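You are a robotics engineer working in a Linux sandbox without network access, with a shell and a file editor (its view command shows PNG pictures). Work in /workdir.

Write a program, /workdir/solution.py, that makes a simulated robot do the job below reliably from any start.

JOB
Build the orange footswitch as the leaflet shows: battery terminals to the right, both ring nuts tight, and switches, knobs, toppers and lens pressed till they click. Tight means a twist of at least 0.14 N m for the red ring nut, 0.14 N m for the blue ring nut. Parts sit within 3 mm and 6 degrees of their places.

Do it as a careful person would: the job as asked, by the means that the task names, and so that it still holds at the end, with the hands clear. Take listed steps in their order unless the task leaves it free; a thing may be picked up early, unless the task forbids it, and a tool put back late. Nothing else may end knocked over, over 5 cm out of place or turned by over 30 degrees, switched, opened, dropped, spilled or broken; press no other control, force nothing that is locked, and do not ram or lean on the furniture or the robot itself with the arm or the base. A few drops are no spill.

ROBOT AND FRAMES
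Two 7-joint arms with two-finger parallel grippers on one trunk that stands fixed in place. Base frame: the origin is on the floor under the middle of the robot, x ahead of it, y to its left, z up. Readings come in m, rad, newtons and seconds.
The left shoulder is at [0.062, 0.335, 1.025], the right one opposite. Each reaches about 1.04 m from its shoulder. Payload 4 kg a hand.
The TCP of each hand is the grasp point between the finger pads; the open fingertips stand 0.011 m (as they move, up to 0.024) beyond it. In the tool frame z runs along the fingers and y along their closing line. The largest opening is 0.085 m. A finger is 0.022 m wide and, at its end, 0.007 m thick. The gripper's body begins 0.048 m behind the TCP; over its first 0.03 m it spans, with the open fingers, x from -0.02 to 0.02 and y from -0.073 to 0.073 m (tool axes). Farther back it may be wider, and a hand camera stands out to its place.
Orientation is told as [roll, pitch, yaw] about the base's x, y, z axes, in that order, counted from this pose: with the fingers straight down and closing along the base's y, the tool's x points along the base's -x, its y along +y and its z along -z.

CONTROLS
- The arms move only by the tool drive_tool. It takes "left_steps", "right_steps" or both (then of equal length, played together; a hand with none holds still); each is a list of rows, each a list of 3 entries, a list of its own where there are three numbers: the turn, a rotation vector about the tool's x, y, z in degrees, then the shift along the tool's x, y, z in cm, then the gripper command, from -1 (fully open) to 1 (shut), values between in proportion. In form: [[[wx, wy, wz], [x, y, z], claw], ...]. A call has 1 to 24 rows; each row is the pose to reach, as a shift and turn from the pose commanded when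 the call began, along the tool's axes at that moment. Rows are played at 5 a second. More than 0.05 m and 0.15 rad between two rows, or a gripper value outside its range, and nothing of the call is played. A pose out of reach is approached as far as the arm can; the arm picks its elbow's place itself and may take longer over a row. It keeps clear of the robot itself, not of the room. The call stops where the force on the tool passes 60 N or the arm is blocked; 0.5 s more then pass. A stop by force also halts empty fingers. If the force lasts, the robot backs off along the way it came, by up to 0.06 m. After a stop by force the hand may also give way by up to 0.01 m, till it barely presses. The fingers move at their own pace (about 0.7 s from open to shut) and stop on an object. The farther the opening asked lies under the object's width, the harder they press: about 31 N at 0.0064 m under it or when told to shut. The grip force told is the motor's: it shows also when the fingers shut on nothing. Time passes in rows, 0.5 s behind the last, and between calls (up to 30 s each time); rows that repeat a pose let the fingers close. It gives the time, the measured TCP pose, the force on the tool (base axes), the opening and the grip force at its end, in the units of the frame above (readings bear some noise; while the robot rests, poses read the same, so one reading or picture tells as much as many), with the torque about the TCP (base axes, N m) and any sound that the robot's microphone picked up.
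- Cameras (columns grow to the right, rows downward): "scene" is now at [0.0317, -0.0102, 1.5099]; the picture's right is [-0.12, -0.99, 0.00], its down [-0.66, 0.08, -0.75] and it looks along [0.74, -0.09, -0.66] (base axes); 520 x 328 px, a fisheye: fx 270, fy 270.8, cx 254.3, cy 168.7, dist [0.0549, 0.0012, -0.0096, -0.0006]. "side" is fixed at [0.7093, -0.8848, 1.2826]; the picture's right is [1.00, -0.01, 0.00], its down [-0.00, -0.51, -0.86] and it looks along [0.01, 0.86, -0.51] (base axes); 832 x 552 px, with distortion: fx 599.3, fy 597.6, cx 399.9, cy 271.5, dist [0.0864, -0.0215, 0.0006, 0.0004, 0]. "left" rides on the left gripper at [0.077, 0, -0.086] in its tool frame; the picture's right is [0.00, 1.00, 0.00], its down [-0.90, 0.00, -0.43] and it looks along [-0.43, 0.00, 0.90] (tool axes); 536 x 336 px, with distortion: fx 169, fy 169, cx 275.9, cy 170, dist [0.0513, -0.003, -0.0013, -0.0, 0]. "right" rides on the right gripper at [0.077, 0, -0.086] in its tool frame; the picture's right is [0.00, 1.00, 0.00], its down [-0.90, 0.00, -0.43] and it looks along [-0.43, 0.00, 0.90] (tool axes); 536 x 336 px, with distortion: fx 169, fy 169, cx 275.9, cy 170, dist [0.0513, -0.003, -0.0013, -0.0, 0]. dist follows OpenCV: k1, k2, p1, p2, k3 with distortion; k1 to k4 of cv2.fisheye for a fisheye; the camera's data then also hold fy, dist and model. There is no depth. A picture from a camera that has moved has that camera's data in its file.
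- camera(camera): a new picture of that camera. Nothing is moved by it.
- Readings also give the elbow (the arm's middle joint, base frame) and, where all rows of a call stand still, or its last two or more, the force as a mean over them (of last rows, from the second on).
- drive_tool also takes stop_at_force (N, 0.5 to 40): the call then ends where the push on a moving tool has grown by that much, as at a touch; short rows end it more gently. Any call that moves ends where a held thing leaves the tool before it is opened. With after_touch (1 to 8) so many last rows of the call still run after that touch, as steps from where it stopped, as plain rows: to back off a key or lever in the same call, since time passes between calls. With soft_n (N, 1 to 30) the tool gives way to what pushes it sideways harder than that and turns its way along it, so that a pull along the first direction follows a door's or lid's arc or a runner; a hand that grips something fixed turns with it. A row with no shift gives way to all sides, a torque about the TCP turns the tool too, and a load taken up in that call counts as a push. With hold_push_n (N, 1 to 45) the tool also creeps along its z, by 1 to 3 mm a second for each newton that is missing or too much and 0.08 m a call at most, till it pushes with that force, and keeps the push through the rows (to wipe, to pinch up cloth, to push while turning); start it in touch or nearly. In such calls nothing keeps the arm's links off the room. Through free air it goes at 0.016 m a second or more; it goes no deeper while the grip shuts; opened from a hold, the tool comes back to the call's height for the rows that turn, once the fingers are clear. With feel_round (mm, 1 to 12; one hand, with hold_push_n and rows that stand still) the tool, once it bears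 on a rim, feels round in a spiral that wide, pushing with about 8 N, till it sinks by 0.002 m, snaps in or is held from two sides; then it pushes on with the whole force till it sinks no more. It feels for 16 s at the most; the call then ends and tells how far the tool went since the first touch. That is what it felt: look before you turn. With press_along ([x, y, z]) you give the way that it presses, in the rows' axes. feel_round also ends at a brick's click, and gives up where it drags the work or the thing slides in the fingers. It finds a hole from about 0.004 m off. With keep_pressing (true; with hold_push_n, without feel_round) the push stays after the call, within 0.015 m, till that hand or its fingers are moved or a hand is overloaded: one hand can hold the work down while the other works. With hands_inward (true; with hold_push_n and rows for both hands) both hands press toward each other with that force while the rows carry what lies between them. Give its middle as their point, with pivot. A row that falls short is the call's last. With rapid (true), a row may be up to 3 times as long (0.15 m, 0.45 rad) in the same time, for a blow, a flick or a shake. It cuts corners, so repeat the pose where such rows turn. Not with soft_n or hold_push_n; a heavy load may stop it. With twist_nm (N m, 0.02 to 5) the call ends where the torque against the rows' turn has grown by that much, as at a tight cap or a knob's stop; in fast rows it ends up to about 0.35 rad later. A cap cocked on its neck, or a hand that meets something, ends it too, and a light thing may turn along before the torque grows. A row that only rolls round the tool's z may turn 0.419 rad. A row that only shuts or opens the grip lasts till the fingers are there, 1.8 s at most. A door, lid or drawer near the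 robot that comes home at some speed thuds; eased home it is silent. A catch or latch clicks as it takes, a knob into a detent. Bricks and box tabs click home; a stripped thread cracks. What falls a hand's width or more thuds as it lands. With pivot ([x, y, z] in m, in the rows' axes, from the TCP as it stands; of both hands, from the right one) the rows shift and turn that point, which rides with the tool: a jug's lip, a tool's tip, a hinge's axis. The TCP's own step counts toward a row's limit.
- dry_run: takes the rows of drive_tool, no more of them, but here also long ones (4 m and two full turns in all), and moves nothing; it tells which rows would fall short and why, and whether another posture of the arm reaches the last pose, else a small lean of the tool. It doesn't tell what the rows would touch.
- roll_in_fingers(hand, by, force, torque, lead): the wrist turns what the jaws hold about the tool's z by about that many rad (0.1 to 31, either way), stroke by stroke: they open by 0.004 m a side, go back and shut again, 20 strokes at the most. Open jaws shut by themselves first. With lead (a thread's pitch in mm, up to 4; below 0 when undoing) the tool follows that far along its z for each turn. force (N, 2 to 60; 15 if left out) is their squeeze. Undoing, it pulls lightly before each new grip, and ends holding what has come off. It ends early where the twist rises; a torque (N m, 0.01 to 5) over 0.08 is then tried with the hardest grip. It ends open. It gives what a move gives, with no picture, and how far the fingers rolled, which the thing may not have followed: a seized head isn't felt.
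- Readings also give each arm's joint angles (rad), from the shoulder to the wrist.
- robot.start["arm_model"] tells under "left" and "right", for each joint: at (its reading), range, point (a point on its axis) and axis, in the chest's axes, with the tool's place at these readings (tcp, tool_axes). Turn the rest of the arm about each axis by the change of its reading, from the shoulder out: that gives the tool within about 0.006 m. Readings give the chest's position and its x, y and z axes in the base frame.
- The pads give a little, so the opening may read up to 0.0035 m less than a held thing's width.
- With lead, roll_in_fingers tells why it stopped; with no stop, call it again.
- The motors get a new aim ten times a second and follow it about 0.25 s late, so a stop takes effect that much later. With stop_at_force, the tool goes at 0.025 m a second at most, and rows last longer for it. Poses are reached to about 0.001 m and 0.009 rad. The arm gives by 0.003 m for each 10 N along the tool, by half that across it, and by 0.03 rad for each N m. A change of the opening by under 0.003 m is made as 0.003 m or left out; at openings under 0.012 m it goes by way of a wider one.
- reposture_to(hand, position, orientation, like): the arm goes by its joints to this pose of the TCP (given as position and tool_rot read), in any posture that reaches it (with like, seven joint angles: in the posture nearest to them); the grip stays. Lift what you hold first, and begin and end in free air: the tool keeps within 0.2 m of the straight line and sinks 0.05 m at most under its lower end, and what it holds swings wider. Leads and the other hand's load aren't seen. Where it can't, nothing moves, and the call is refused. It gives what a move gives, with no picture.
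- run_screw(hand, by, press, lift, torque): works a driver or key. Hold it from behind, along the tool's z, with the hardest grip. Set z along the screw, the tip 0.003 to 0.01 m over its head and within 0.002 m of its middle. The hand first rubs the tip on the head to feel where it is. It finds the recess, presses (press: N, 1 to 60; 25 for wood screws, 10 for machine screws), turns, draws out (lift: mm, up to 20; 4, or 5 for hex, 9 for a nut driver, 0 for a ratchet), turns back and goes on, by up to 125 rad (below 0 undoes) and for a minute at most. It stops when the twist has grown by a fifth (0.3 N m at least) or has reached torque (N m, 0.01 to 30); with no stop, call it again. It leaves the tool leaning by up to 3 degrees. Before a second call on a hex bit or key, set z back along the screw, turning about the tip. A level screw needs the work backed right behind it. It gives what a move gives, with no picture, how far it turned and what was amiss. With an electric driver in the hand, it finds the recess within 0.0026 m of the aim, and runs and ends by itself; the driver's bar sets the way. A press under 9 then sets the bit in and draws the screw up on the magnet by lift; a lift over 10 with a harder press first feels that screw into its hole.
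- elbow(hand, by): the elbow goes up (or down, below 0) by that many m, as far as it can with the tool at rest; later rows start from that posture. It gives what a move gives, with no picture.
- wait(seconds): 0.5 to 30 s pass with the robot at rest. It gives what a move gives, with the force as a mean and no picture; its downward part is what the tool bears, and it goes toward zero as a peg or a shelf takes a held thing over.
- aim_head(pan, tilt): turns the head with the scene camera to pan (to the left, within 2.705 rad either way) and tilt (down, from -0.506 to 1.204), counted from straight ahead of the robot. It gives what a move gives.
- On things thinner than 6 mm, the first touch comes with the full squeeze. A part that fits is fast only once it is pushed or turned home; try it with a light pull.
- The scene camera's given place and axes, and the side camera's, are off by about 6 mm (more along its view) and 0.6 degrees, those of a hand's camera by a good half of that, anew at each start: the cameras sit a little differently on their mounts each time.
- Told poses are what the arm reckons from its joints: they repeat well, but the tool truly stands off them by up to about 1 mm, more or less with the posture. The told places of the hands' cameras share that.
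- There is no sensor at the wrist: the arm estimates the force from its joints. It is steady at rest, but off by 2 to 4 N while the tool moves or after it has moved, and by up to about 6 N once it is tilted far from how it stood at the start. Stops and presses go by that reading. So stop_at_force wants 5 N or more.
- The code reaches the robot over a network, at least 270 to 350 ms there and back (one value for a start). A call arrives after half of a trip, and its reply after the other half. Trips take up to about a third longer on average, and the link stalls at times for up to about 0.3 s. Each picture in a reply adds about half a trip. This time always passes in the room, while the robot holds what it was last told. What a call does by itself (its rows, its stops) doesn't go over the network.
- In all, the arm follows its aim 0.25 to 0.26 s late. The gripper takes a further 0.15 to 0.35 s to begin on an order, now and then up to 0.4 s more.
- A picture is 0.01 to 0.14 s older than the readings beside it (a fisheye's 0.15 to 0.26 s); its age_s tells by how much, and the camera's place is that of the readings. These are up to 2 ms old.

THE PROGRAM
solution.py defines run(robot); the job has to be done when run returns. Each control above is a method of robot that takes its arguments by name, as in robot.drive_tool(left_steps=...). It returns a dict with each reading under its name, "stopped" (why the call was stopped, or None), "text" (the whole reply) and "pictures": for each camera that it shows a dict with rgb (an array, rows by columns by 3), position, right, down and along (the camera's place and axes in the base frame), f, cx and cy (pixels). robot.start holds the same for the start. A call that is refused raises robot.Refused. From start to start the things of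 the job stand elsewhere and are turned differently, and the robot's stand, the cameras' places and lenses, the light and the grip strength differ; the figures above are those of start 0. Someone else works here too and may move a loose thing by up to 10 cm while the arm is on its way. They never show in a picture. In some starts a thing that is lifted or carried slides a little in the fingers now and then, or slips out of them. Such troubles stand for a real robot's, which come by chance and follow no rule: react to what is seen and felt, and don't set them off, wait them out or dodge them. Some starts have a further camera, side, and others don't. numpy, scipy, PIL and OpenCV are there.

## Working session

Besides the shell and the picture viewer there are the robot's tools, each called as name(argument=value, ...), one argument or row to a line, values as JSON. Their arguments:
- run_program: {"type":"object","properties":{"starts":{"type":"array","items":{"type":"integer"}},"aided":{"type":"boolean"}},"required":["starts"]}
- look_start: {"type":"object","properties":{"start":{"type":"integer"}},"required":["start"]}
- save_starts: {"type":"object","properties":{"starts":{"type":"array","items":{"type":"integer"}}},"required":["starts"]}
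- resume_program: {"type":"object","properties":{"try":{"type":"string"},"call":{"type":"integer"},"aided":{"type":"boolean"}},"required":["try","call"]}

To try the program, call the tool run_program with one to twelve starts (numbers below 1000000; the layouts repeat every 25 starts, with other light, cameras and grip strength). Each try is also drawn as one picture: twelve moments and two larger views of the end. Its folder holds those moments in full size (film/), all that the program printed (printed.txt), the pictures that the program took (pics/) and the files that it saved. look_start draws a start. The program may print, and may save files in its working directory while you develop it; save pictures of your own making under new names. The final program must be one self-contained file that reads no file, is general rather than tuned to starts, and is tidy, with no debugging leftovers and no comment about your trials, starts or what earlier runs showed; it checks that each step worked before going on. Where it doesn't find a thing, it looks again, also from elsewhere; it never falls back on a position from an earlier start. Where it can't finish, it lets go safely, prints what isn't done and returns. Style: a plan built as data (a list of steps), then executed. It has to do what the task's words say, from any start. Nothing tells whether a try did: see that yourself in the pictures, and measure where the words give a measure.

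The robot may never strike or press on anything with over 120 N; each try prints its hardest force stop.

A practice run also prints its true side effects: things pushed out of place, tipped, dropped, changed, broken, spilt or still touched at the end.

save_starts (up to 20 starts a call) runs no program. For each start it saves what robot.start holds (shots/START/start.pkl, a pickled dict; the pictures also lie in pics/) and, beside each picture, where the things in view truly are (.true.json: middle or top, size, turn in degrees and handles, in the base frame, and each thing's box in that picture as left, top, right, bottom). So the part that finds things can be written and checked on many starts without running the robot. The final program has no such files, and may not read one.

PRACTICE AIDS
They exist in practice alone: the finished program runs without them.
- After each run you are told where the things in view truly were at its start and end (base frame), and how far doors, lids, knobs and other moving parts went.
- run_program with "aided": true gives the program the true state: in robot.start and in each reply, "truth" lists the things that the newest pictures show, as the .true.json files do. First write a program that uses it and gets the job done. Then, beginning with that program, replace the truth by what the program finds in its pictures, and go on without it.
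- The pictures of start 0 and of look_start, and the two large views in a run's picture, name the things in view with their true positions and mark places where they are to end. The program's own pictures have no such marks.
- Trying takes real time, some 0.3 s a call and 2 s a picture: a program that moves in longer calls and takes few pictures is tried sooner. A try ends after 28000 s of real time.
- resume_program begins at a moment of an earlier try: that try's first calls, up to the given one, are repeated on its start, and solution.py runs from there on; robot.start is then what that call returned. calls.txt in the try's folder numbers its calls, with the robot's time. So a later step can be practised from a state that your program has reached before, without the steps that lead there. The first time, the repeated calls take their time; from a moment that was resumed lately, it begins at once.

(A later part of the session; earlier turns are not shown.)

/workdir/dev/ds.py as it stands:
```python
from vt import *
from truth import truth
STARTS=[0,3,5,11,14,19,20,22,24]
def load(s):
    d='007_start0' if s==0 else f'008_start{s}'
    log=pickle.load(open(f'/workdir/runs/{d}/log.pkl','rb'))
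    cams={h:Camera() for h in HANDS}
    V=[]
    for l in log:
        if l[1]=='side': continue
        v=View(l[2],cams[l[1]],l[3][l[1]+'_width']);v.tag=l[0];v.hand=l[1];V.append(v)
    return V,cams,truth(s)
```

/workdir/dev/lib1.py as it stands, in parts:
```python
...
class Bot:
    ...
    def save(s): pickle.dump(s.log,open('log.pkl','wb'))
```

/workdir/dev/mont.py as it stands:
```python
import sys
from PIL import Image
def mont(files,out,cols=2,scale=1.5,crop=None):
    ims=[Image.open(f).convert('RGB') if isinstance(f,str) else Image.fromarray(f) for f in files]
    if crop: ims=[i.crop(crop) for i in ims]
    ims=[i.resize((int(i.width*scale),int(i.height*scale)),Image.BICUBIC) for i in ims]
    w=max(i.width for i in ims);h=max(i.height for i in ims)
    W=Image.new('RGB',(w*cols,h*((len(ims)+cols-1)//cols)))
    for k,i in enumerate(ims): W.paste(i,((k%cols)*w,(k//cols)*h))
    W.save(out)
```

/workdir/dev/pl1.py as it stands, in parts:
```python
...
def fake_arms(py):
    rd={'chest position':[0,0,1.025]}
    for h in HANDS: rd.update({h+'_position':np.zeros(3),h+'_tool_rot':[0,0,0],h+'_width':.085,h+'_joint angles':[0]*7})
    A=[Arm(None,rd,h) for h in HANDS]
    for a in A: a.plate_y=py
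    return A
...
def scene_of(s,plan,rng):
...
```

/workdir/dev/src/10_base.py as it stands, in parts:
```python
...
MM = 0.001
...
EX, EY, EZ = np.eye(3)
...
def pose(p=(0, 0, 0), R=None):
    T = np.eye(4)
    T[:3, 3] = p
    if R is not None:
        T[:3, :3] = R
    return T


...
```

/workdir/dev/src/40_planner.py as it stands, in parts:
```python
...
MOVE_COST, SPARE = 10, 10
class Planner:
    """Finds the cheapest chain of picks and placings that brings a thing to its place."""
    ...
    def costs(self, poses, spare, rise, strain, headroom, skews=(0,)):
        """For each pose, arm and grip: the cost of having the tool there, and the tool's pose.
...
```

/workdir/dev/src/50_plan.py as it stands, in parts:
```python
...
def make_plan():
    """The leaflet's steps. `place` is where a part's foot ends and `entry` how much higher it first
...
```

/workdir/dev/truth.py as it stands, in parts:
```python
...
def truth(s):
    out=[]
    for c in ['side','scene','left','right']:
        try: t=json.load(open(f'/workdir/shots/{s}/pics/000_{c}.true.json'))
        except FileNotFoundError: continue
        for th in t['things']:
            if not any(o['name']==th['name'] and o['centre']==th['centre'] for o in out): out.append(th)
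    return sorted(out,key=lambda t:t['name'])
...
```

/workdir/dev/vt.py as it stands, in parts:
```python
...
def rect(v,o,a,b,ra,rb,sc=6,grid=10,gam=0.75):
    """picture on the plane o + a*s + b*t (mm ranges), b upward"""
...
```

```bash
cd /workdir/dev; cat src/30_arm.py src/40_planner.py src/50_plan.py pl1.py
```

```text
# ------------------------------------------------------------------ the arms

FINGERS_DOWN = np.diag([-1.0, 1.0, -1.0])
UPPER_ARM, FOREARM, WRIST_TO_TCP = 0.4208, 0.3144, 0.3095
WORK_REACH, TRAVEL_REACH = 0.728, 0.733
# The room to the left of the plate: how far off the wall is, and the nearest corner of the shelf on it.
WALL, SHELF = 0.74, np.array([0.22, 0.51, 1.33])


def tool_axes(yaw):
    """Axes of a tool with its fingers down; at a yaw of zero its camera is on the robot's side."""
    return turn(yaw * EZ) @ FINGERS_DOWN


class Setback(Exception):
    """Something didn't go as planned; the step may be tried again."""


class Arm:
    """One arm. Its poses are those that its camera's data imply, which the readings miss by `bias`."""

    def __init__(self, robot, readings, hand):
        self.robot, self.readings, self.hand = robot, readings, hand
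        self.camera, self.plate_y = Camera(), -0.1
        self.side = 1 if hand == "left" else -1
        self.shoulder = np.array(readings["chest position"]) + [0.060, 0.330 * self.side, 0]
        self.bias = np.zeros(3)
        self.aim = self.tool
        self.opening = self.width
        self.clicks = 0

    def read(self, name):
        return self.readings[f"{self.hand}_{name}"]

    @property
    def tool(self):
        R = Rotation.from_euler("xyz", self.read("tool_rot")).as_matrix() @ FINGERS_DOWN
        return pose(self.read("position") + self.bias, R)

    @property
    def width(self):
        return float(self.read("width"))

    @property
    def roll(self):
        """The last joint's angle, growing with the tool's yaw."""
        return -self.side * self.read("joint angles")[6]

    def posture(self, T):
        """For tool poses T and a raised elbow: the elbow, the wrist, and the last joint's angle."""
        wrist = T[..., :3, 3] - WRIST_TO_TCP * T[..., :3, 2]
        far = np.linalg.norm(wrist - self.shoulder, axis=-1, keepdims=True)
        out = (wrist - self.shoulder) / far
        cos = np.clip((UPPER_ARM ** 2 + far ** 2 - FOREARM ** 2) / (2 * UPPER_ARM * far), -1, 1)
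        elbow = self.shoulder + UPPER_ARM * (cos * out + np.sqrt(1 - cos ** 2) * unit(EZ - out * out[..., 2:]))
        forearm = wrist - elbow
        return elbow, wrist, np.arctan2((forearm * T[..., :3, 1]).sum(-1), (forearm * T[..., :3, 0]).sum(-1))

    def reaches(self, T, reach=WORK_REACH):
        """Whether the arm can work at these poses, clear of its limits, the room and the other arm."""
        elbow, wrist, roll = self.posture(T)
        far, forearm, z = np.linalg.norm(wrist - self.shoulder, axis=-1), unit(wrist - elbow), T[..., :3, 2]
        straight = (forearm * z).sum(-1)
        folded = (unit(np.cross(np.cross(elbow - self.shoulder, forearm), forearm)) * z).sum(-1)
        to_shelf = np.linalg.norm(np.maximum((elbow - SHELF - self.plate_y * EY) * [1, -1, -1], 0), axis=-1)
        aside = wrist[..., 1] - self.plate_y
        return ((far < reach) & (far > 0.42) & (straight < 0.92) & (straight > -0.3) & (folded > -0.1)
                & (abs(roll) < 2.65) & (to_shelf > 0.13) & (aside < WALL - 0.13) & (self.side * aside > -0.2))

    def within_reach(self, T, reach=TRAVEL_REACH):
        """T, drawn toward the shoulder as far as needed."""
        span = T[:3, 3] - WRIST_TO_TCP * T[:3, 2] - self.shoulder
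        level = np.hypot(*span[:2])
        excess = level - np.sqrt(max(reach ** 2 - span[2] ** 2, 0.04))
        return shifted(T, -max(excess, 0) / level * span * [1, 1, 0])

    def between(self, start, goal, step=0.045):
        """Poses from start to goal, rolling the way round that the last joint allows."""
        lean, shift = swing(start[:3, 2], goal[:3, 2]), goal[:3, 3] - start[:3, 3]
        rest = heading((turn(lean) @ start[:3, :3]).T @ goal[:3, 0])
        options = []
        for roll in (rest, rest - 2 * np.pi * np.sign(rest)):
            count = int(np.ceil(max(np.linalg.norm(shift) / step, np.hypot(np.linalg.norm(lean), roll) / 0.14, 1)))
            path = [pose(start[:3, 3] + f * shift, turn(f * lean) @ start[:3, :3] @ turn(f * roll * EZ))
                    for f in np.arange(count + 1) / count]
            joint = np.unwrap(self.posture(np.array(path))[2])
            options.append((abs(joint[-1] + 2 * np.pi * np.round((self.roll - joint[0]) / (2 * np.pi))), path[1:]))
            if options[-1][0] < 3.0:
                break
        return min(options, key=lambda option: option[0])[1]

    def call(self, control, **arguments):
        reply = getattr(self.robot, control)(**arguments)
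        self.readings.update(reply)
        self.clicks += "click" in reply["text"]
        return reply

    def play(self, path, opening=None, **options):
        """Plays the poses as rows. Returns why the arm stopped early, or None."""
        if opening is not None:
            self.opening = opening
        claw = float(np.clip(1 - 2 * self.opening / 0.0853, -1, 1))
        for first in range(0, len(path), 22):
            rows, back = [], inv(self.aim)
            for T in path[first:first + 22]:
                step = back @ T
                rows.append([(turn_of(step[:3, :3]) / DEG).tolist(), (100 * step[:3, 3]).tolist(), claw])
            reply = self.call("drive_tool", **{f"{self.hand}_steps": rows}, **options)
            if reply["stopped"]:
                self.aim = self.tool
                return reply["stopped"]
            self.aim = T
        return None

    def move(self, path, opening=None, settle=0):
        """Moves through free air, and learns from where the tool ends how it follows its aim."""
        before, path = self.aim, [self.within_reach(T) for T in path]
        stopped = self.play(path + [path[-1]] * settle, opening)
        if stopped:
            raise Setback(f"the {self.hand} arm was stopped: {stopped}")
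        miss = np.r_[self.tool[:3, 3] - self.aim[:3, 3], turn_of(self.tool[:3, :3] @ self.aim[:3, :3].T)]
        turned = np.linalg.norm(turn_of(before[:3, :3] @ self.aim[:3, :3].T)) > 2 * DEG
        trust = [0.4 if np.linalg.norm(miss[:3]) < 1.5 * MM else 0.9] * 3
        trust += [0.9 if np.linalg.norm(miss[3:]) > 0.014 else 0.3 * turned] * 3
        self.aim = nudged(self.aim, miss * trust)

    def go(self, goal, opening=None, settle=0, step=0.045):
        self.move(self.between(self.aim, goal, step), opening, settle)

    def grip(self, opening):
        self.play([self.aim], opening)
        return self.width

    def raise_elbow(self):
        """Brings the elbow back up where it has wandered sideways."""
        if np.linalg.norm(self.posture(self.tool)[0] - self.read("elbow")) > 0.05:
            goal = self.aim
            self.call("elbow", hand=self.hand, by=0.2)
            self.aim = self.tool
            self.go(goal)

    def look(self):
        view = View(self.robot.camera(camera=self.hand)["pictures"][self.hand], self.camera, self.width)
        miss = view.tool[:3, 3] - self.tool[:3, 3]
        self.bias = self.bias + 0.7 * miss
        self.aim = shifted(self.aim, 0.7 * miss)
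        return view

    def camera_over(self, point, yaw, height):
        """The tool pose that has the camera this high over the point."""
        R = tool_axes(yaw)
        return self.within_reach(pose(point + height * EZ - R @ MOUNT[:3, 3], R), WORK_REACH)



# ------------------------------------------------------------------ how to take things

@functools.lru_cache(None)
def gripper_points(opening, width):
    """Points on the gripper, its camera and the wrist, while the fingers go from one opening (mm) to another."""
    fingers = finger_bodies(opening * MM)
    tips = [skin(b, 3.5 * MM) for w in {opening, width} for b in np.array(finger_bodies(w * MM)[0])[None] * [[[1, 1, 1]], [[1, -1, 1]]]]
    links = [skin(b, 6 * MM) for b in (fingers[1], fingers[4])]
    bulk = [fingers[2], fingers[5], fingers[6], box((58, 98), 30, (-116, -78)), barrel((84, -95), (96, -190), sides=8)]
    points = np.vstack(tips + links)
    return np.vstack([points[points[:, 2] > tip_depth(opening * MM) - 0.022]] + [skin(b, 18 * MM) for b in bulk])


def overlap(T, points, relief):
    """How far each tool pose has to rise for these points of the tool to clear the relief."""
    rises = [np.zeros(0)]
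    for first in range(0, len(T), 2000):
        part = T[first:first + 2000]
        X = points @ part[:, :3, :3].transpose(0, 2, 1) + part[:, None, :3, 3]
        rises.append((relief.at(X) - X[..., 2]).max(1))
    return np.concatenate(rises)


class Handling:
    """The grips for a kind of thing: tool poses in its frame, with the widths that the fingers meet.

    `across` lists the axes to close along and the widths there. With the thing upright, the
    fingertips stay `low` over its foot. To be stood up, it may be let go `drop` over the board.
    """

    def __init__(self, kind, across, low, tilts=(0, 7, 14, 22, 32), drop=0):
        self.kind, self.drop, grips = kind, drop * MM, []
        for axis, width in across:
            for y in (axis, -axis)[:1 if kind.spins > 1 else 2]:
                ups = [up for up in np.vstack([np.eye(3), -np.eye(3)]) if abs(up @ y) < 0.5 and self.lies_on(up)]
                for up, tilt in itertools.product(ups, np.union1d(tilts, np.negative(tilts)) * DEG):
                    room = self.depth(up) - (low if up[2] > 0.5 else 2.5) * MM - 0.011 * abs(np.sin(tilt))
                    z = turn(tilt * y) @ -up
                    grips.append(self.grip(y, z, z * room / np.cos(tilt), width))
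                for (a, b), lean in itertools.product(itertools.combinations(ups, 2), (24, 30, 37, 53, 60, 66)):
                    if abs(a @ b) < 0.5:
                        z = -(a * np.cos(lean * DEG) + b * np.sin(lean * DEG))
                        tip = sum(-up * (self.depth(up) - 1.5 * MM + self.drop * (up[2] > 0.5)
                                         - 0.011 * abs(np.cross(y, z) @ up)) for up in (a, b))
                        grips.append(self.grip(y, z, tip, width))
        self.tools, self.widths = (np.array(column) for column in zip(*grips))
        self.spins = np.array([spun(2 * np.pi * k / kind.spins) for k in range(kind.spins)])

    def lies_on(self, up):
        return any(abs(up[2] - rest[2]) < 0.3 and (self.kind.spins > 1 or up @ rest > 0.9) for rest in self.kind.rests)

    def depth(self, up):
        return -(self.kind.corners @ up).min()

    @staticmethod
    def grip(y, z, tip, width):
        return pose(tip - tip_depth(width * MM) * z, np.c_[np.cross(y, z), y, z]), width


Move = collections.namedtuple("Move", "arm grip width pick place final")
MOVE_COST, SPARE = 10, 10


class Planner:
    """Finds the cheapest chain of picks and placings that brings a thing to its place."""

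    def __init__(self, scene, arms, thing, handling):
        self.scene, self.arms, self.thing, self.handling = scene, arms, thing, handling
        hard = scene.obstacles(thing)
        self.hard, self.near, self.tight = hard, hard.widened(2), hard.widened(6)

    def costs(self, poses, spare, rise, strain, headroom, skews=(0,)):
        """For each pose, arm and grip: the cost of having the tool there, and the tool's pose.

        The fingers open by `spare` mm, and may stand `rise` higher than the grip asks. `strain` is
        the cost of a leaning tool, and the arm must be able to go `headroom` up.
        """
        handling = self.handling
        leans = np.array([pose(R=turn(skew * DEG * EX)) for skew in skews])
        tips = np.array([pose(EZ * (tip_depth(w * MM) - 0.008)) for w in handling.widths])[:, None]
        variants = handling.spins[None, :, None] @ (handling.tools[:, None] @ tips @ leans @ np.linalg.inv(tips))[:, None]
        T = (poses[:, None, None, None] @ variants).reshape(len(poses), len(handling.tools), -1, 4, 4)
        tilt = np.degrees(np.arccos(np.clip(-T[..., 2, 2], -1, 1)))
        cost = strain * tilt ** 2 + 0.03 * np.tile(np.square(skews), len(handling.spins)) + 20 * T[..., 2, 1] ** 2
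        sound = (tilt < 70) & (T[..., 2, 0] > -0.57) & (abs(T[..., 2, 1]) < 0.55)
        reached = np.zeros((len(self.arms),) + sound.shape, bool)
        for mask, arm in zip(reached, self.arms):
            raised = T[sound] + pose(headroom * EZ) - np.eye(4)
            mask[sound] = arm.reaches(T[sound]) & arm.reaches(raised, TRAVEL_REACH - MM)
        for width in np.unique(handling.widths):
            chosen = reached.any(0) & (handling.widths == width)[:, None]
            points = gripper_points(min(width + spare, 85), width)
            need, close, cloth = (overlap(T[chosen], points, r) + MM for r in (self.near, self.tight, self.scene.cloth))
            need = np.maximum(need, 0)
            cost[chosen] += (np.where(need > rise, np.inf, need / MM) + np.clip((close - need) / MM, 0, 4)
                             + np.clip((cloth - need) / MM, 0, 40) * 0.4)
            T[chosen, 2, 3] += need
        turns = np.array([0.3 * abs(arm.posture(T)[2] - arm.roll) if len(poses) == 1 else 0 * cost for arm in self.arms])
        cost = np.where(reached, cost + turns, np.inf)
        best = cost.argmin(-1)
        tools = T[np.arange(len(poses))[:, None], np.arange(len(handling.tools)), best]
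        return cost.min(-1).transpose(1, 0, 2), tools.transpose(1, 0, 2, 3, 4)

    def stagings(self, goal):
        """Poses in which the thing can be put down on free parts of the board."""
        kind, scene, here = self.thing.kind, self.scene, self.thing.pose[:3, 3]
        spots = apply(scene.plate, np.array([[x, y, 0] for x in range(-360, 361, 40) for y in (-118, -98, -75, 75)]) * MM)
        spots = sorted(spots, key=lambda p: np.linalg.norm(p - here) + np.linalg.norm(p - goal[:3, 3]) + abs(p[0] - 0.6))
        ups = [up for up in kind.rests if up[2] > 0.9 or abs(up[2]) < 0.3 and self.thing.pose[2, 2] < 0.7]
        ring = barrel((30, 0), sides=8)
        poses, used = [], []
        for spot in spots:
            if len(used) == 10 or any(np.linalg.norm(spot - other) < 0.05 for other in used):
                continue
            fitting = []
            for up in ups:
                R = turn(swing(up, EZ))
                for yaw in np.arange(0, 360 / (kind.spins if up[2] > 0.9 else 1), 22.5) * DEG:
                    P = pose(spot - kind.lowest(R) * EZ, scene.plate[:3, :3] @ turn(yaw * EZ) @ R)
                    around = (apply(P, kind.corners)[:, None] + ring).reshape(-1, 3)
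                    if abs(self.hard.under(around) - scene.level).max() < MM:
                        fitting.append(P)
            poses += fitting
            used += [spot] * bool(fitting)
        return np.array(poses).reshape(-1, 4, 4)

    def first_move(self, goal, entry, strain, shunned):
        """The first move of the cheapest chain. Picks that resemble the `shunned` ones cost more."""
        thing, handling = self.thing, self.handling
        start, picks = (a[0] for a in self.costs(thing.pose[None], SPARE, 3 * MM, 0.0015, 0.05, (0, -8, 8, -15, 15, -22, 22)))
        for T in shunned:
            start = start + 15 * (np.linalg.norm(picks[..., :3, :3] - T[:3, :3], axis=(-2, -1)) < 0.5)
        end, places = (a[0] for a in self.costs(goal[None], 5, 1.5 * MM, strain, entry + 0.025))
        onward, final = end, np.ones(end.shape, bool)
        if (start + end).min() > start.min() + MOVE_COST and not thing.kind.stand:
            poses = self.stagings(goal)
            if len(poses):
                cost, tools = self.costs(poses, SPARE, handling.drop + 1.5 * MM, 0.0015, 0.05)
                way = 8 * (np.linalg.norm(poses[:, :3, 3] - thing.pose[:3, 3], axis=1)
                           + np.linalg.norm(poses[:, :3, 3] - goal[:3, 3], axis=1))
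                for _ in range(3):
                    via = cost + ((cost + onward).min((1, 2)) + way + MOVE_COST)[:, None, None]
                    better, best = via.min(0) < onward, via.argmin(0)
                    arms, grips = np.indices(best.shape)
                    onward, final = np.minimum(onward, via.min(0)), final & ~better
                    places = np.where(better[..., None, None], tools[best, arms, grips], places)
        total = start + onward
        a, g = np.unravel_index(total.argmin(), total.shape)
        if not np.isfinite(total[a, g]):
            raise Setback(f"no way to move the {thing.name} was found")
        if DEBUG: print("plan cost", round(start[a, g], 1), round(onward[a, g], 1))
        return Move(self.arms[a], handling.tools[g], handling.widths[g], picks[a, g], places[a, g], final[a, g])


# ------------------------------------------------------------------ the plan

Step = collections.namedtuple("Step", "part handling place entry fitting")


def make_plan():
    """The leaflet's steps. `place` is where a part's foot ends and `entry` how much higher it first
    meets its seat, in mm in the plate's frame."""
    colours = list(BUSHINGS)
    battery = Handling(BATTERY, [(EY, 26), (EX, 49), (EZ, 17)], 4)
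    card = Handling(CARD, [(EY, 44)], -4)
    cover = Handling(COVER, [(EY, 56)], 12, (0, 7, 14, 22, 32, 42, 52))
    washer = Handling(WASHER, [(EY, 27)], -3)
    knob = Handling(KNOB, [(EY, 19)], 4)
    lens = Handling(LENS, [(EY, 12)], 2.5, drop=5)
    return (
        [Step("battery", battery, (0, 0, 3), 10, "lay")]
        + [Step(f"{c} switch", Handling(switch(c), [(EY, 20)], 7), (*BUSHINGS[c], 18.5), 4, "press") for c in colours]
        + [Step("card", card, (0, 0, 22.5), 9, "lay"), Step("cover", cover, (0, 0, 3), 66, "lay")]
        + [Step("washer", washer, (*BUSHINGS[c], 42), 27, "lay") for c in colours]
        + [Step(f"{c} ring nut", Handling(nut(c), [(EY, 24)], 1.5), (*BUSHINGS[c], 44), 25, "screw") for c in colours]
        + [Step("knob", knob, (*at, 43), 12, "press") for at in SHAFTS]
        + [Step(f"{c} topper", Handling(topper(c), [(EY, 22)], 3), (*BUSHINGS[c], 60), 9, "press") for c in colours]
        + [Step("lens", lens, (*LED, 42), 8, "press")]
    )
from ds import *
import vt
def fake_arms(py):
    rd={'chest position':[0,0,1.025]}
    for h in HANDS: rd.update({h+'_position':np.zeros(3),h+'_tool_rot':[0,0,0],h+'_width':.085,h+'_joint angles':[0]*7})
    A=[Arm(None,rd,h) for h in HANDS]
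    for a in A: a.plate_y=py
    return A
NAMES={'battery':'green battery','card':'circuit card','cover':'orange cover','washer':'nylon washer','knob':'fluted knob','lens':'yellow lens'}
def tname(p): return NAMES.get(p) or p.replace('switch','stomp switch').replace('topper','switch topper')
def scene_of(s,plan,rng):
    T=truth(s);py=[t for t in T if t['name']=='circuit card'][0]['centre'][1]-0.21
    sc=Scene(pose([.696,py,.757],turn(-np.pi/2*EZ)),[Thing(st.part,st.handling.kind) for st in plan]);used=[]
    for t in sc.things:
        q=[q for q in T if q['name']==tname(t.name) and not any(q is u for u in used)][0];used.append(q);k=t.kind
        yaw=q['yaw']*DEG
        if q['tilt']<45: R=turn(yaw*EZ)
        elif 'battery' in t.name: R=turn(yaw*EZ)@turn(np.pi/2*EX)
        elif q['tilt']>170: R=turn(np.pi*EX)
        else: R=turn((yaw+rng.integers(4)*np.pi/2)*EZ)@turn(np.pi/2*EY)
        c=np.array([k.corners.min(0),k.corners.max(0)]).mean(0);t.pose=pose(np.array(q['centre'])-R@c,R)
        if k.stand: sc.note_stand(t)
        else: t.pose=sc.ground.rest(k,t.pose)
    sc.cloth=sc.cloth.plus([box((600,830),(py*1e3+450,py*1e3+700),(0,810)),box((560,850),(py*1e3-750,py*1e3-445),(0,785))])
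    return sc,py
def desc(T): 
    e=Rotation.from_matrix(T[:3,:3]@FINGERS_DOWN).as_euler('ZYX',degrees=True).round().astype(int);return f'({T[0,3]:.2f},{T[1,3]:.2f}) {e[0]%360}/{e[1]}/{e[2]}'
if __name__=='__main__':
  plan=make_plan();print([len(s.handling.tools) for s in plan],len(gripper_points(30,20)))
  for s in [int(a) for a in sys.argv[1:] if a.isdigit()]:
    sc,py=scene_of(s,plan,np.random.default_rng(s));A=fake_arms(py);t0=time.time();out=[]
    for st,t in zip(plan,sc.things):
        goal=sc.plate@pose(np.array(st.place)*MM+t.kind.middle*EZ);o=[]
        for n in range(5):
            try: m=Planner(sc,A,t,st.handling).first_move(goal,st.entry*MM,1 if st.fitting=='screw' else .02,[])
            except Setback as e: o.append('NO WAY');break
            o.append(f'{m.arm.hand[0]} {desc(m.pick)}>{desc(m.place)}' if 'v' in sys.argv else m.arm.hand[0])
            if m.final: break
            t.pose=m.place@inv(m.grip);t.pose[2,3]=sc.level-t.kind.lowest(t.pose[:3,:3])
        t.pose=goal;t.mounted=True
        if 'v' in sys.argv: print('  ',t.name,' | '.join(o))
        elif len(o)>1 or 'NO WAY' in o: out.append(t.name+':'+''.join(o))
    print(s,round(time.time()-t0),*out)
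```

View /workdir/start0/pics/000_side.png

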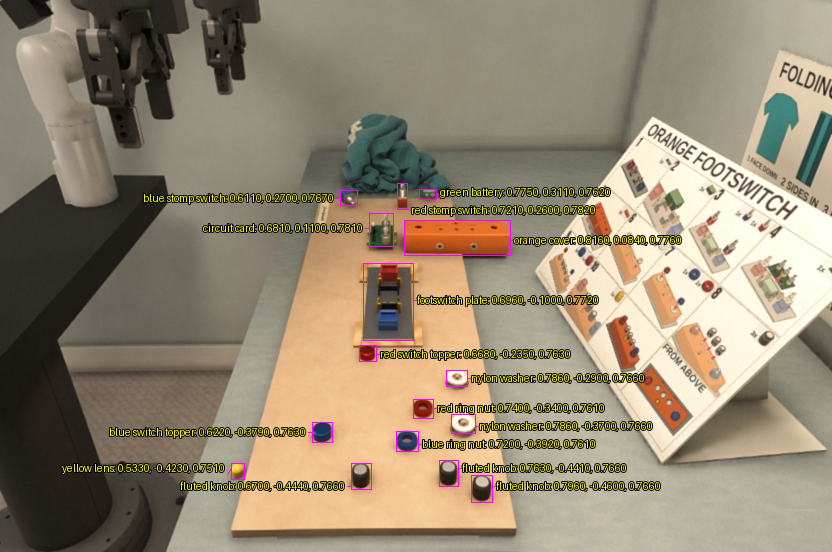

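```bash
cd /workdir/dev; cat build.py vt.py ds.py t_survey.py truth.py; ls ../runs ../runs/008_start3; python3 -c "
from ds import *
for t in truth(0): print(t)
"
```

```text
import sys,glob
files=sorted(glob.glob('/workdir/dev/src/*.py'))
upto=sys.argv[1] if len(sys.argv)>1 else '99'
s=''.join(open(f).read() for f in files if f.split('/')[-1][:2]<=upto)
for e in sys.argv[2:]: s+='\n'+open(e).read()
open('/workdir/solution.py','w').write(s)
import pickle,numpy as np,glob,sys,time
for f in sorted(glob.glob('/workdir/dev/src/*.py')): exec(compile(open(f).read(),f,'exec'))
np.set_printoptions(precision=2,suppress=True,linewidth=200)
from mont import mont
def tile(s,size=200,reach=2,txt=None):
    w,zoom,labels=s.draw();lo=np.array([w[1].start,w[0].start]);hi=np.array([w[1].stop,w[0].stop])
    c=(lo+hi)/2;r=max(hi-lo)/2+3;lo=c-r;sc=size/(2*r)
    M=np.array([[sc,0,-lo[0]*sc],[0,sc,-lo[1]*sc]])
    rgb=s.view.rgb*np.where(s.free,1,0.6)[...,None].astype(np.float32)
    im=(np.clip(cv2.warpAffine(rgb,M,(size,size),flags=cv2.INTER_CUBIC),0,1)**0.8*255).astype(np.uint8)
    for p in s.kind.pieces:
        if p.colour in('busy','recess',None): cv2.polylines(im,[cv2.convexHull(((s.pixels(p.corners)-lo)*sc).astype(np.int32))],True,(0,255,255),1)
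    for col,P,uv,n in s.borders():
        for q in uv: cv2.circle(im,tuple(np.round((q-lo)*sc).astype(int).tolist()),1,(0,255,0),-1)
    for q in s.match(reach)[0][:,3:5]: cv2.circle(im,tuple(np.round((q-lo)*sc).astype(int).tolist()),0,(255,0,255),-1)
    if txt: cv2.putText(im,txt,(2,12),0,.4,(0,0,0),1)
    return im
def rect(v,o,a,b,ra,rb,sc=6,grid=10,gam=0.75):
    """picture on the plane o + a*s + b*t (mm ranges), b upward"""
    s=np.arange(ra[0],ra[1],1/sc);t=np.arange(rb[1],rb[0],-1/sc);S,T=np.meshgrid(s,t)
    uv=v.project(np.array(o)+(S[...,None]*np.array(a)+T[...,None]*np.array(b))*MM).astype(np.float32)
    im=(np.clip(cv2.remap(v.rgb,uv[...,0],uv[...,1],cv2.INTER_CUBIC),0,1)**gam*255).astype(np.uint8);g=im.copy()
    for k in range(int(np.ceil(ra[0]/grid))*grid,int(ra[1]),grid):
        x=int((k-ra[0])*sc);cv2.line(g,(x,0),(x,len(t)),(0,255,255),1);cv2.putText(im,str(k),(x+1,10),0,.35,(0,0,0),1);cv2.putText(g,str(k),(x+1,10),0,.35,(0,0,0),1)
    for k in range(int(np.ceil(rb[0]/grid))*grid,int(rb[1]),grid):
        y=int((rb[1]-k)*sc);cv2.line(g,(0,y),(len(s),y),(0,255,255),1);cv2.putText(im,str(k),(1,y-1),0,.35,(0,0,0),1);cv2.putText(g,str(k),(1,y-1),0,.35,(0,0,0),1)
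    return cv2.addWeighted(im,.6,g,.4,0)
from vt import *
from truth import truth
STARTS=[0,3,5,11,14,19,20,22,24]
def load(s):
    d='007_start0' if s==0 else f'008_start{s}'
    log=pickle.load(open(f'/workdir/runs/{d}/log.pkl','rb'))
    cams={h:Camera() for h in HANDS}
    V=[]
    for l in log:
        if l[1]=='side': continue
        v=View(l[2],cams[l[1]],l[3][l[1]+'_width']);v.tag=l[0];v.hand=l[1];V.append(v)
    return V,cams,truth(s)

import pickle,time
BOARD_Z=0.757
def run(robot):
    rd=dict(robot.start);mounts={h:MOUNT.copy() for h in HANDS};log=[]
    cam=robot.camera
    class P:
        def __getattr__(s,n): return getattr(robot,n)
        def camera(s,camera):
            r=cam(camera=camera);log.append((tag[0],camera,r['pictures'][camera],{k:v for k,v in rd.items() if k not in('pictures','text','arm_model','truth')},r.get('truth')));return r
    tag=['']
    A={h:Arm(P(),rd,h,mounts) for h in HANDS}
    T={t['name']:t for t in robot.start['truth']}
    py=T['circuit card']['centre'][1]-0.21 if 'circuit card' in T else T['footswitch plate']['centre'][1]
    for h,a in A.items():
        a.go(pose([0.64,a.tool[1,3].clip(-.35,.15),0.95],a.aim[:3,:3]))
    for h,a in A.items():
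        a.go(pose([0.66,a.side*0.27,0.91],tool_axes(np.pi)));a.raise_elbow()
    for h in('right','left'):
        a=A[h];yaw=np.pi-a.side*np.pi/2
        tag[0]='plate'
        a.go(a.camera_over(np.array([.696,py+a.side*.05,BOARD_Z]),2*np.pi-yaw,0.175),0.025,settle=2);a.look()
        a.go(a.camera_over(np.array([.72,py,BOARD_Z]),np.pi,0.175),0.05,settle=2);a.look()
        a.go(a.camera_over(np.array([.696,py+a.side*.03,BOARD_Z]),yaw,0.175),0.085,settle=2);a.look()
        tag[0]='survey'
        for x,d in [(.76,.12),(.62,.21),(.76,.30),(.64,.39)]:
            a.go(a.camera_over(np.array([x,py+a.side*d,BOARD_Z]),yaw,0.205),settle=1);a.look()
        for t in robot.start['truth']:
            c=np.array(t['centre']);n=t['name']
            if (c[1]>py)!=(h=='left'): continue
            if any(k in n for k in('battery','stomp','cover')) or (any(k in n for k in('lens','topper','knob','nut')) and (t['tilt']>10 or t['foot_top_z'][0]<0.75)):
                tag[0]=n
                a.go(a.camera_over(np.array([max(c[0],.60) if h=='left' else c[0],c[1],BOARD_Z]),yaw,0.175),settle=1);a.look()
        a.go(pose([0.68,py+a.side*.38,0.89],tool_axes(np.pi)))
    pickle.dump(log,open('log.pkl','wb'))
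import json,glob,pickle,numpy as np
def truth(s):
    out=[]
    for c in ['side','scene','left','right']:
        try: t=json.load(open(f'/workdir/shots/{s}/pics/000_{c}.true.json'))
        except FileNotFoundError: continue
        for th in t['things']:
            if not any(o['name']==th['name'] and o['centre']==th['centre'] for o in out): out.append(th)
    return sorted(out,key=lambda t:t['name'])
if __name__=='__main__':
  for s in range(25):
    d=pickle.load(open(f'/workdir/shots/{s}/start.pkl','rb'))
    print('---',s,list(d['pictures']),d['left_position'],d['right_position'],d['chest position'],d['chest axes'][0])
    for t in truth(s):
        print('   %-20s'%t['name'],t['centre'],t['size'],t['yaw'],t['tilt'],t['foot_top_z'], {k:v for k,v in t.items() if k not in ('name','centre','size','yaw','tilt','foot_top_z','box')} or '')
../runs:
003_start0
004_start0
005_start0
006_start1
006_start2
007_start0
008_start11
008_start14
008_start19
008_start20
008_start22
008_start24
008_start3
008_start5

../runs/008_start3:
calls.txt
film
film.png
log.pkl
pics
printed.txt
solution.py
{'name': 'blue ring nut', 'centre': [0.72, -0.392, 0.761], 'size': [0.024, 0.024, 0.008], 'yaw': -74.0, 'tilt': 0, 'foot_top_z': [0.757, 0.765], 'box': [396, 431, 418, 451]}
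{'name': 'blue stomp switch', 'centre': [0.611, 0.27, 0.767], 'size': [0.021, 0.021, 0.05], 'yaw': -58.0, 'tilt': 90, 'foot_top_z': [0.757, 0.778], 'box': [340, 190, 357, 205]}
{'name': 'blue switch topper', 'centre': [0.622, -0.379, 0.763], 'size': [0.022, 0.022, 0.012], 'yaw': 60.0, 'tilt': 0, 'foot_top_z': [0.757, 0.769], 'box': [312, 422, 332, 442]}
{'name': 'circuit card', 'centre': [0.681, 0.11, 0.781], 'size': [0.086, 0.044, 0.032], 'yaw': -90.0, 'tilt': 0, 'foot_top_z': [0.765, 0.797], 'box': [369, 213, 393, 246]}
{'name': 'fluted knob', 'centre': [0.796, -0.46, 0.766], 'size': [0.019, 0.019, 0.018], 'yaw': -90.0, 'tilt': 0, 'foot_top_z': [0.757, 0.775], 'box': [471, 475, 492, 502]}
{'name': 'fluted knob', 'centre': [0.763, -0.441, 0.766], 'size': [0.019, 0.019, 0.018], 'yaw': -170.0, 'tilt': 0, 'foot_top_z': [0.757, 0.775], 'box': [439, 460, 458, 486]}
{'name': 'fluted knob', 'centre': [0.67, -0.444, 0.766], 'size': [0.019, 0.019, 0.018], 'yaw': 32.0, 'tilt': 0, 'foot_top_z': [0.757, 0.775], 'box': [351, 463, 371, 489]}
{'name': 'footswitch plate', 'centre': [0.696, -0.1, 0.772], 'size': [0.206, 0.072, 0.031], 'yaw': -90.0, 'tilt': 0, 'foot_top_z': [0.757, 0.788], 'box': [363, 263, 413, 340]}
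{'name': 'green battery', 'centre': [0.775, 0.311, 0.762], 'size': [0.049, 0.026, 0.017], 'yaw': -77.0, 'tilt': 19, 'foot_top_z': [0.745, 0.779], 'box': [419, 189, 436, 199]}
{'name': 'nylon washer', 'centre': [0.786, -0.29, 0.766], 'size': [0.027, 0.027, 0.002], 'yaw': -90.0, 'tilt': 0, 'foot_top_z': [0.765, 0.767], 'box': [446, 370, 467, 386]}
{'name': 'nylon washer', 'centre': [0.786, -0.37, 0.766], 'size': [0.027, 0.027, 0.002], 'yaw': -90.0, 'tilt': 0, 'foot_top_z': [0.765, 0.767], 'box': [451, 414, 475, 433]}
{'name': 'orange cover', 'centre': [0.816, 0.084, 0.776], 'size': [0.186, 0.058, 0.039], 'yaw': 179.0, 'tilt': 0, 'foot_top_z': [0.757, 0.796], 'box': [404, 220, 510, 255]}
{'name': 'red ring nut', 'centre': [0.74, -0.34, 0.761], 'size': [0.024, 0.024, 0.008], 'yaw': 27.0, 'tilt': 0, 'foot_top_z': [0.757, 0.765], 'box': [413, 399, 433, 418]}
{'name': 'red stomp switch', 'centre': [0.721, 0.26, 0.782], 'size': [0.021, 0.021, 0.05], 'yaw': -90.0, 'tilt': 0, 'foot_top_z': [0.757, 0.807], 'box': [397, 183, 407, 209]}
{'name': 'red switch topper', 'centre': [0.668, -0.235, 0.763], 'size': [0.022, 0.022, 0.012], 'yaw': -77.0, 'tilt': 0, 'foot_top_z': [0.757, 0.769], 'box': [359, 345, 376, 361]}
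{'name': 'yellow lens', 'centre': [0.533, -0.423, 0.751], 'size': [0.013, 0.013, 0.013], 'yaw': 23.0, 'tilt': 0, 'foot_top_z': [0.745, 0.758], 'box': [231, 463, 244, 479]}
```

```bash
cd /workdir/dev; sed -i 's/else 0 \* cost for arm/else np.zeros(cost.shape) for arm/' src/40_planner.py
cat > pl2.py <<'E'
from pl1 import *
plan=make_plan();s=int(sys.argv[1])
sc,py=scene_of(s,plan,np.random.default_rng(s));A=fake_arms(py)
for st,t in zip(plan,sc.things):
    goal=sc.plate@pose(np.array(st.place)*MM+t.kind.middle*EZ)
    P=Planner(sc,A,t,st.handling)
    a,_=P.costs(t.pose[None],SPARE,3*MM,.0015,.05,(0,-8,8,-15,15,-22,22));b,_=P.costs(goal[None],5,1.5*MM,.02,st.entry*MM+.025)
    b2,_=P.costs(goal[None],5,50*MM,.02,st.entry*MM+.025)
    print(t.name,'pick',np.isfinite(a[0]).sum(1),a.min().round(1),'place',np.isfinite(b[0]).sum(1),b.min().round(1),b2.min().round(1))
    t.pose=goal;t.mounted=True
E
python3 pl2.py 0
```

```text
battery pick [29  0] 2.4 place [0 0] inf 7.4
red switch pick [17  5] 0.0 place [8 9] 0.1 0.1
blue switch pick [26  0] 0.2 place [4 9] 0.1 0.1
card pick [0 0] inf place [ 4 14] 0.4 0.4
cover pick [7 5] 0.4 place [ 5 15] 4.4 4.4
washer pick [0 9] 2.9 place [0 0] inf 4.1
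washer pick [0 9] 2.9 place [0 0] inf 4.1
red ring nut pick [ 3 17] 0.0 place [16 17] 0.1 0.1
blue ring nut pick [ 3 17] 0.0 place [12 17] 0.2 0.2
knob pick [ 0 18] 0.1 place [15 18] 0.2 0.2
knob pick [ 0 18] 0.0 place [ 6 16] 6.5 3.9
knob pick [ 3 18] 0.0 place [ 9 18] 0.4 0.4
red topper pick [10 17] 0.4 place [18 19] 0.1 0.1
blue topper pick [ 6 17] 0.0 place [14 19] 0.2 0.2
lens pick [1 3] 15.6 place [6 8] 4.1 4.1
```

```bash
cd /workdir/dev; cat ../runs/008_start3/calls.txt | head -12; cat > lf.py <<'E'
from ds import *
import json
from PIL import Image
ims=[]
for s in (1,2,4,6,9,12):
    try: ims.append(np.array(Image.open(f'/workdir/shots/{s}/pics/000_side.png').convert('RGB').resize((416,276))))
    except Exception as e: ims.append(np.array(Image.open(f'/workdir/shots/{s}/pics/000_scene.png').convert('RGB').resize((416,276))))
Image.fromarray(np.vstack([np.hstack(ims[:3]),np.hstack(ims[3:])])).save('a.png')
for s in range(25):
    T=truth(s);c=[t for t in T if t['name']=='orange cover'][0];py=[t for t in T if t['name']=='circuit card'][0]['centre'][1]-0.21
    print(s,round(py,2),c['centre'],c['yaw'],c['tilt'],c['foot_top_z'])
V,cams,T=load(0)
im=[rect(v,(0.7,-0.1,0.745),(0,-1,0),(1,0,0),(-400,400),(100,400),sc=1.5,grid=50) for v in V if v.tag=='plate'][1::3]
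Image.fromarray(np.vstack(im)).save('b.png')
E
python3 lf.py
```

```text
1 1.5 s drive_tool
2 3.7 s drive_tool
3 9.0 s drive_tool
4 10.1 s drive_tool
5 15.4 s drive_tool
6 16.4 s drive_tool
7 18.3 s elbow
8 19.4 s drive_tool
9 23.0 s drive_tool
10 23.5 s camera
11 27.4 s drive_tool
12 27.9 s camera
0 -0.1 [0.816, 0.084, 0.776] 179.0 0 [0.757, 0.796]
1 -0.1 [0.859, -0.004, 0.773] 4.0 5 [0.745, 0.802]
2 -0.1 [0.889, -0.094, 0.764] 85.0 0 [0.745, 0.784]
3 0.0 [0.797, 0.144, 0.776] -101.0 0 [0.757, 0.796]
4 -0.1 [0.86, 0.207, 0.773] -13.0 5 [0.745, 0.802]
5 -0.1 [0.608, 0.106, 0.776] -93.0 0 [0.757, 0.796]
6 -0.05 [0.851, 0.104, 0.771] 89.0 14 [0.745, 0.797]
7 -0.05 [0.844, 0.082, 0.774] -61.0 8 [0.745, 0.803]
8 -0.05 [0.866, 0.006, 0.773] 48.0 6 [0.745, 0.8]
9 -0.05 [0.866, 0.226, 0.773] 4.0 5 [0.745, 0.801]
10 -0.1 [0.848, 0.03, 0.774] -129.0 7 [0.745, 0.803]
11 0.0 [0.888, -0.019, 0.771] -66.0 13 [0.745, 0.796]
12 -0.05 [0.863, 0.109, 0.77] 85.0 13 [0.745, 0.796]
13 -0.05 [0.842, -0.004, 0.775] 125.0 8 [0.745, 0.804]
14 -0.1 [0.839, -0.008, 0.774] -85.0 16 [0.745, 0.802]
15 -0.1 [0.84, 0.0, 0.774] 100.0 13 [0.745, 0.803]
16 -0.05 [0.856, 0.192, 0.774] -35.0 6 [0.745, 0.802]
17 -0.05 [0.871, 0.17, 0.772] 135.0 5 [0.745, 0.8]
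18 -0.05 [0.848, 0.021, 0.773] -108.0 9 [0.745, 0.801]
19 -0.05 [0.86, 0.147, 0.764] -90.0 0 [0.745, 0.784]
20 -0.05 [0.837, 0.012, 0.775] 116.0 9 [0.745, 0.805]
21 -0.05 [0.6, 0.075, 0.776] -93.0 0 [0.757, 0.796]
22 -0.05 [0.847, 0.173, 0.772] 92.0 14 [0.745, 0.799]
23 0.05 [0.822, 0.199, 0.776] -99.0 0 [0.757, 0.796]
24 -0.05 [0.881, 0.006, 0.764] 105.0 0 [0.745, 0.784]
```

View /workdir/dev/a.png

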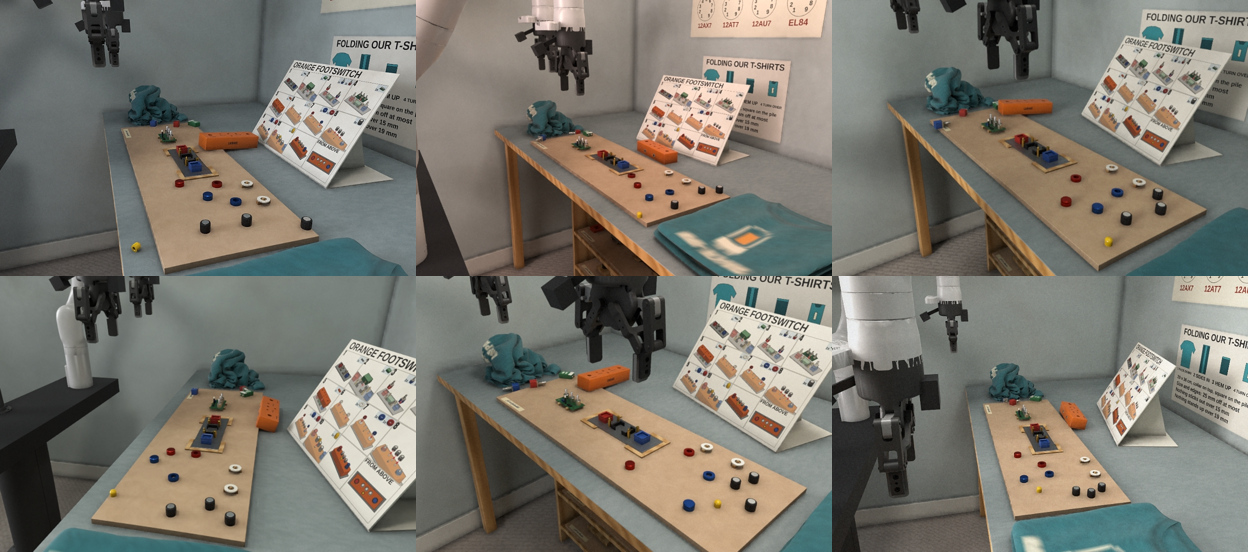

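View /workdir/dev/b.png

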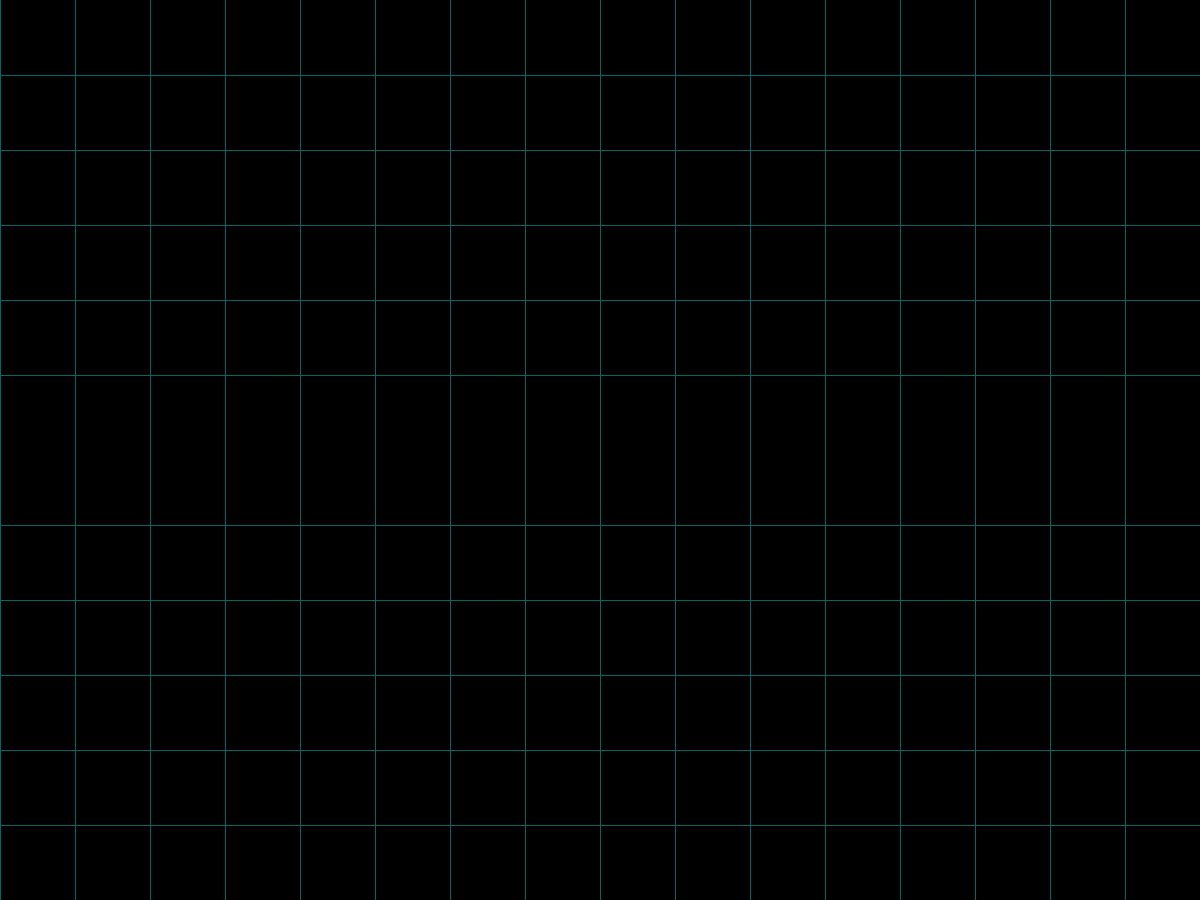

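```bash
cd /workdir/dev; python3 - <<'E'
import json,numpy as np,cv2
def ray(s,uv):
    c=json.load(open(f'/workdir/shots/{s}/pics/000_side.json'))
    K=np.array([[c['f'],0,c['cx']],[0,c.get('fy',c['f']),c['cy']],[0,0,1]])
    n=cv2.undistortPoints(np.array([[uv]],float),K,np.array(c['dist']))[0,0]
    return np.array(c['position']),n[0]*np.array(c['right'])+n[1]*np.array(c['down'])+np.array(c['along'])
def on(s,uv,z=.745):
    p,d=ray(s,uv);return (p+d*(z-p[2])/d[2]).round(3)
print(on(0,(535,272)),on(0,(690,460)))
p,d=ray(0,(655,118));y=on(0,(535,272))[1];print(p+d*(y-p[1])/d[1])
for s,a,b in((1,(256,138),(328,187)),(4,(1082-832,136),(1173-832,186)),(9,(673-416,390-276),(778-416,457-276)),(12,(1097-832,411-276),(1119-832,445-276))):
    print(s,on(s,np.array(a)*2),on(s,np.array(b)*2))
E
```

```text
[0.951 0.01  0.745] [ 1.039 -0.403  0.745]
[1.09546919 0.01       1.01258503]
1 [0.987 0.054 0.745] [ 0.978 -0.335  0.745]
4 [ 0.891 -0.054  0.745] [ 0.867 -0.391  0.745]
9 [1.006 0.05  0.745] [ 0.903 -0.353  0.745]
12 [1.    0.205 0.745] [ 0.947 -0.123  0.745]
```

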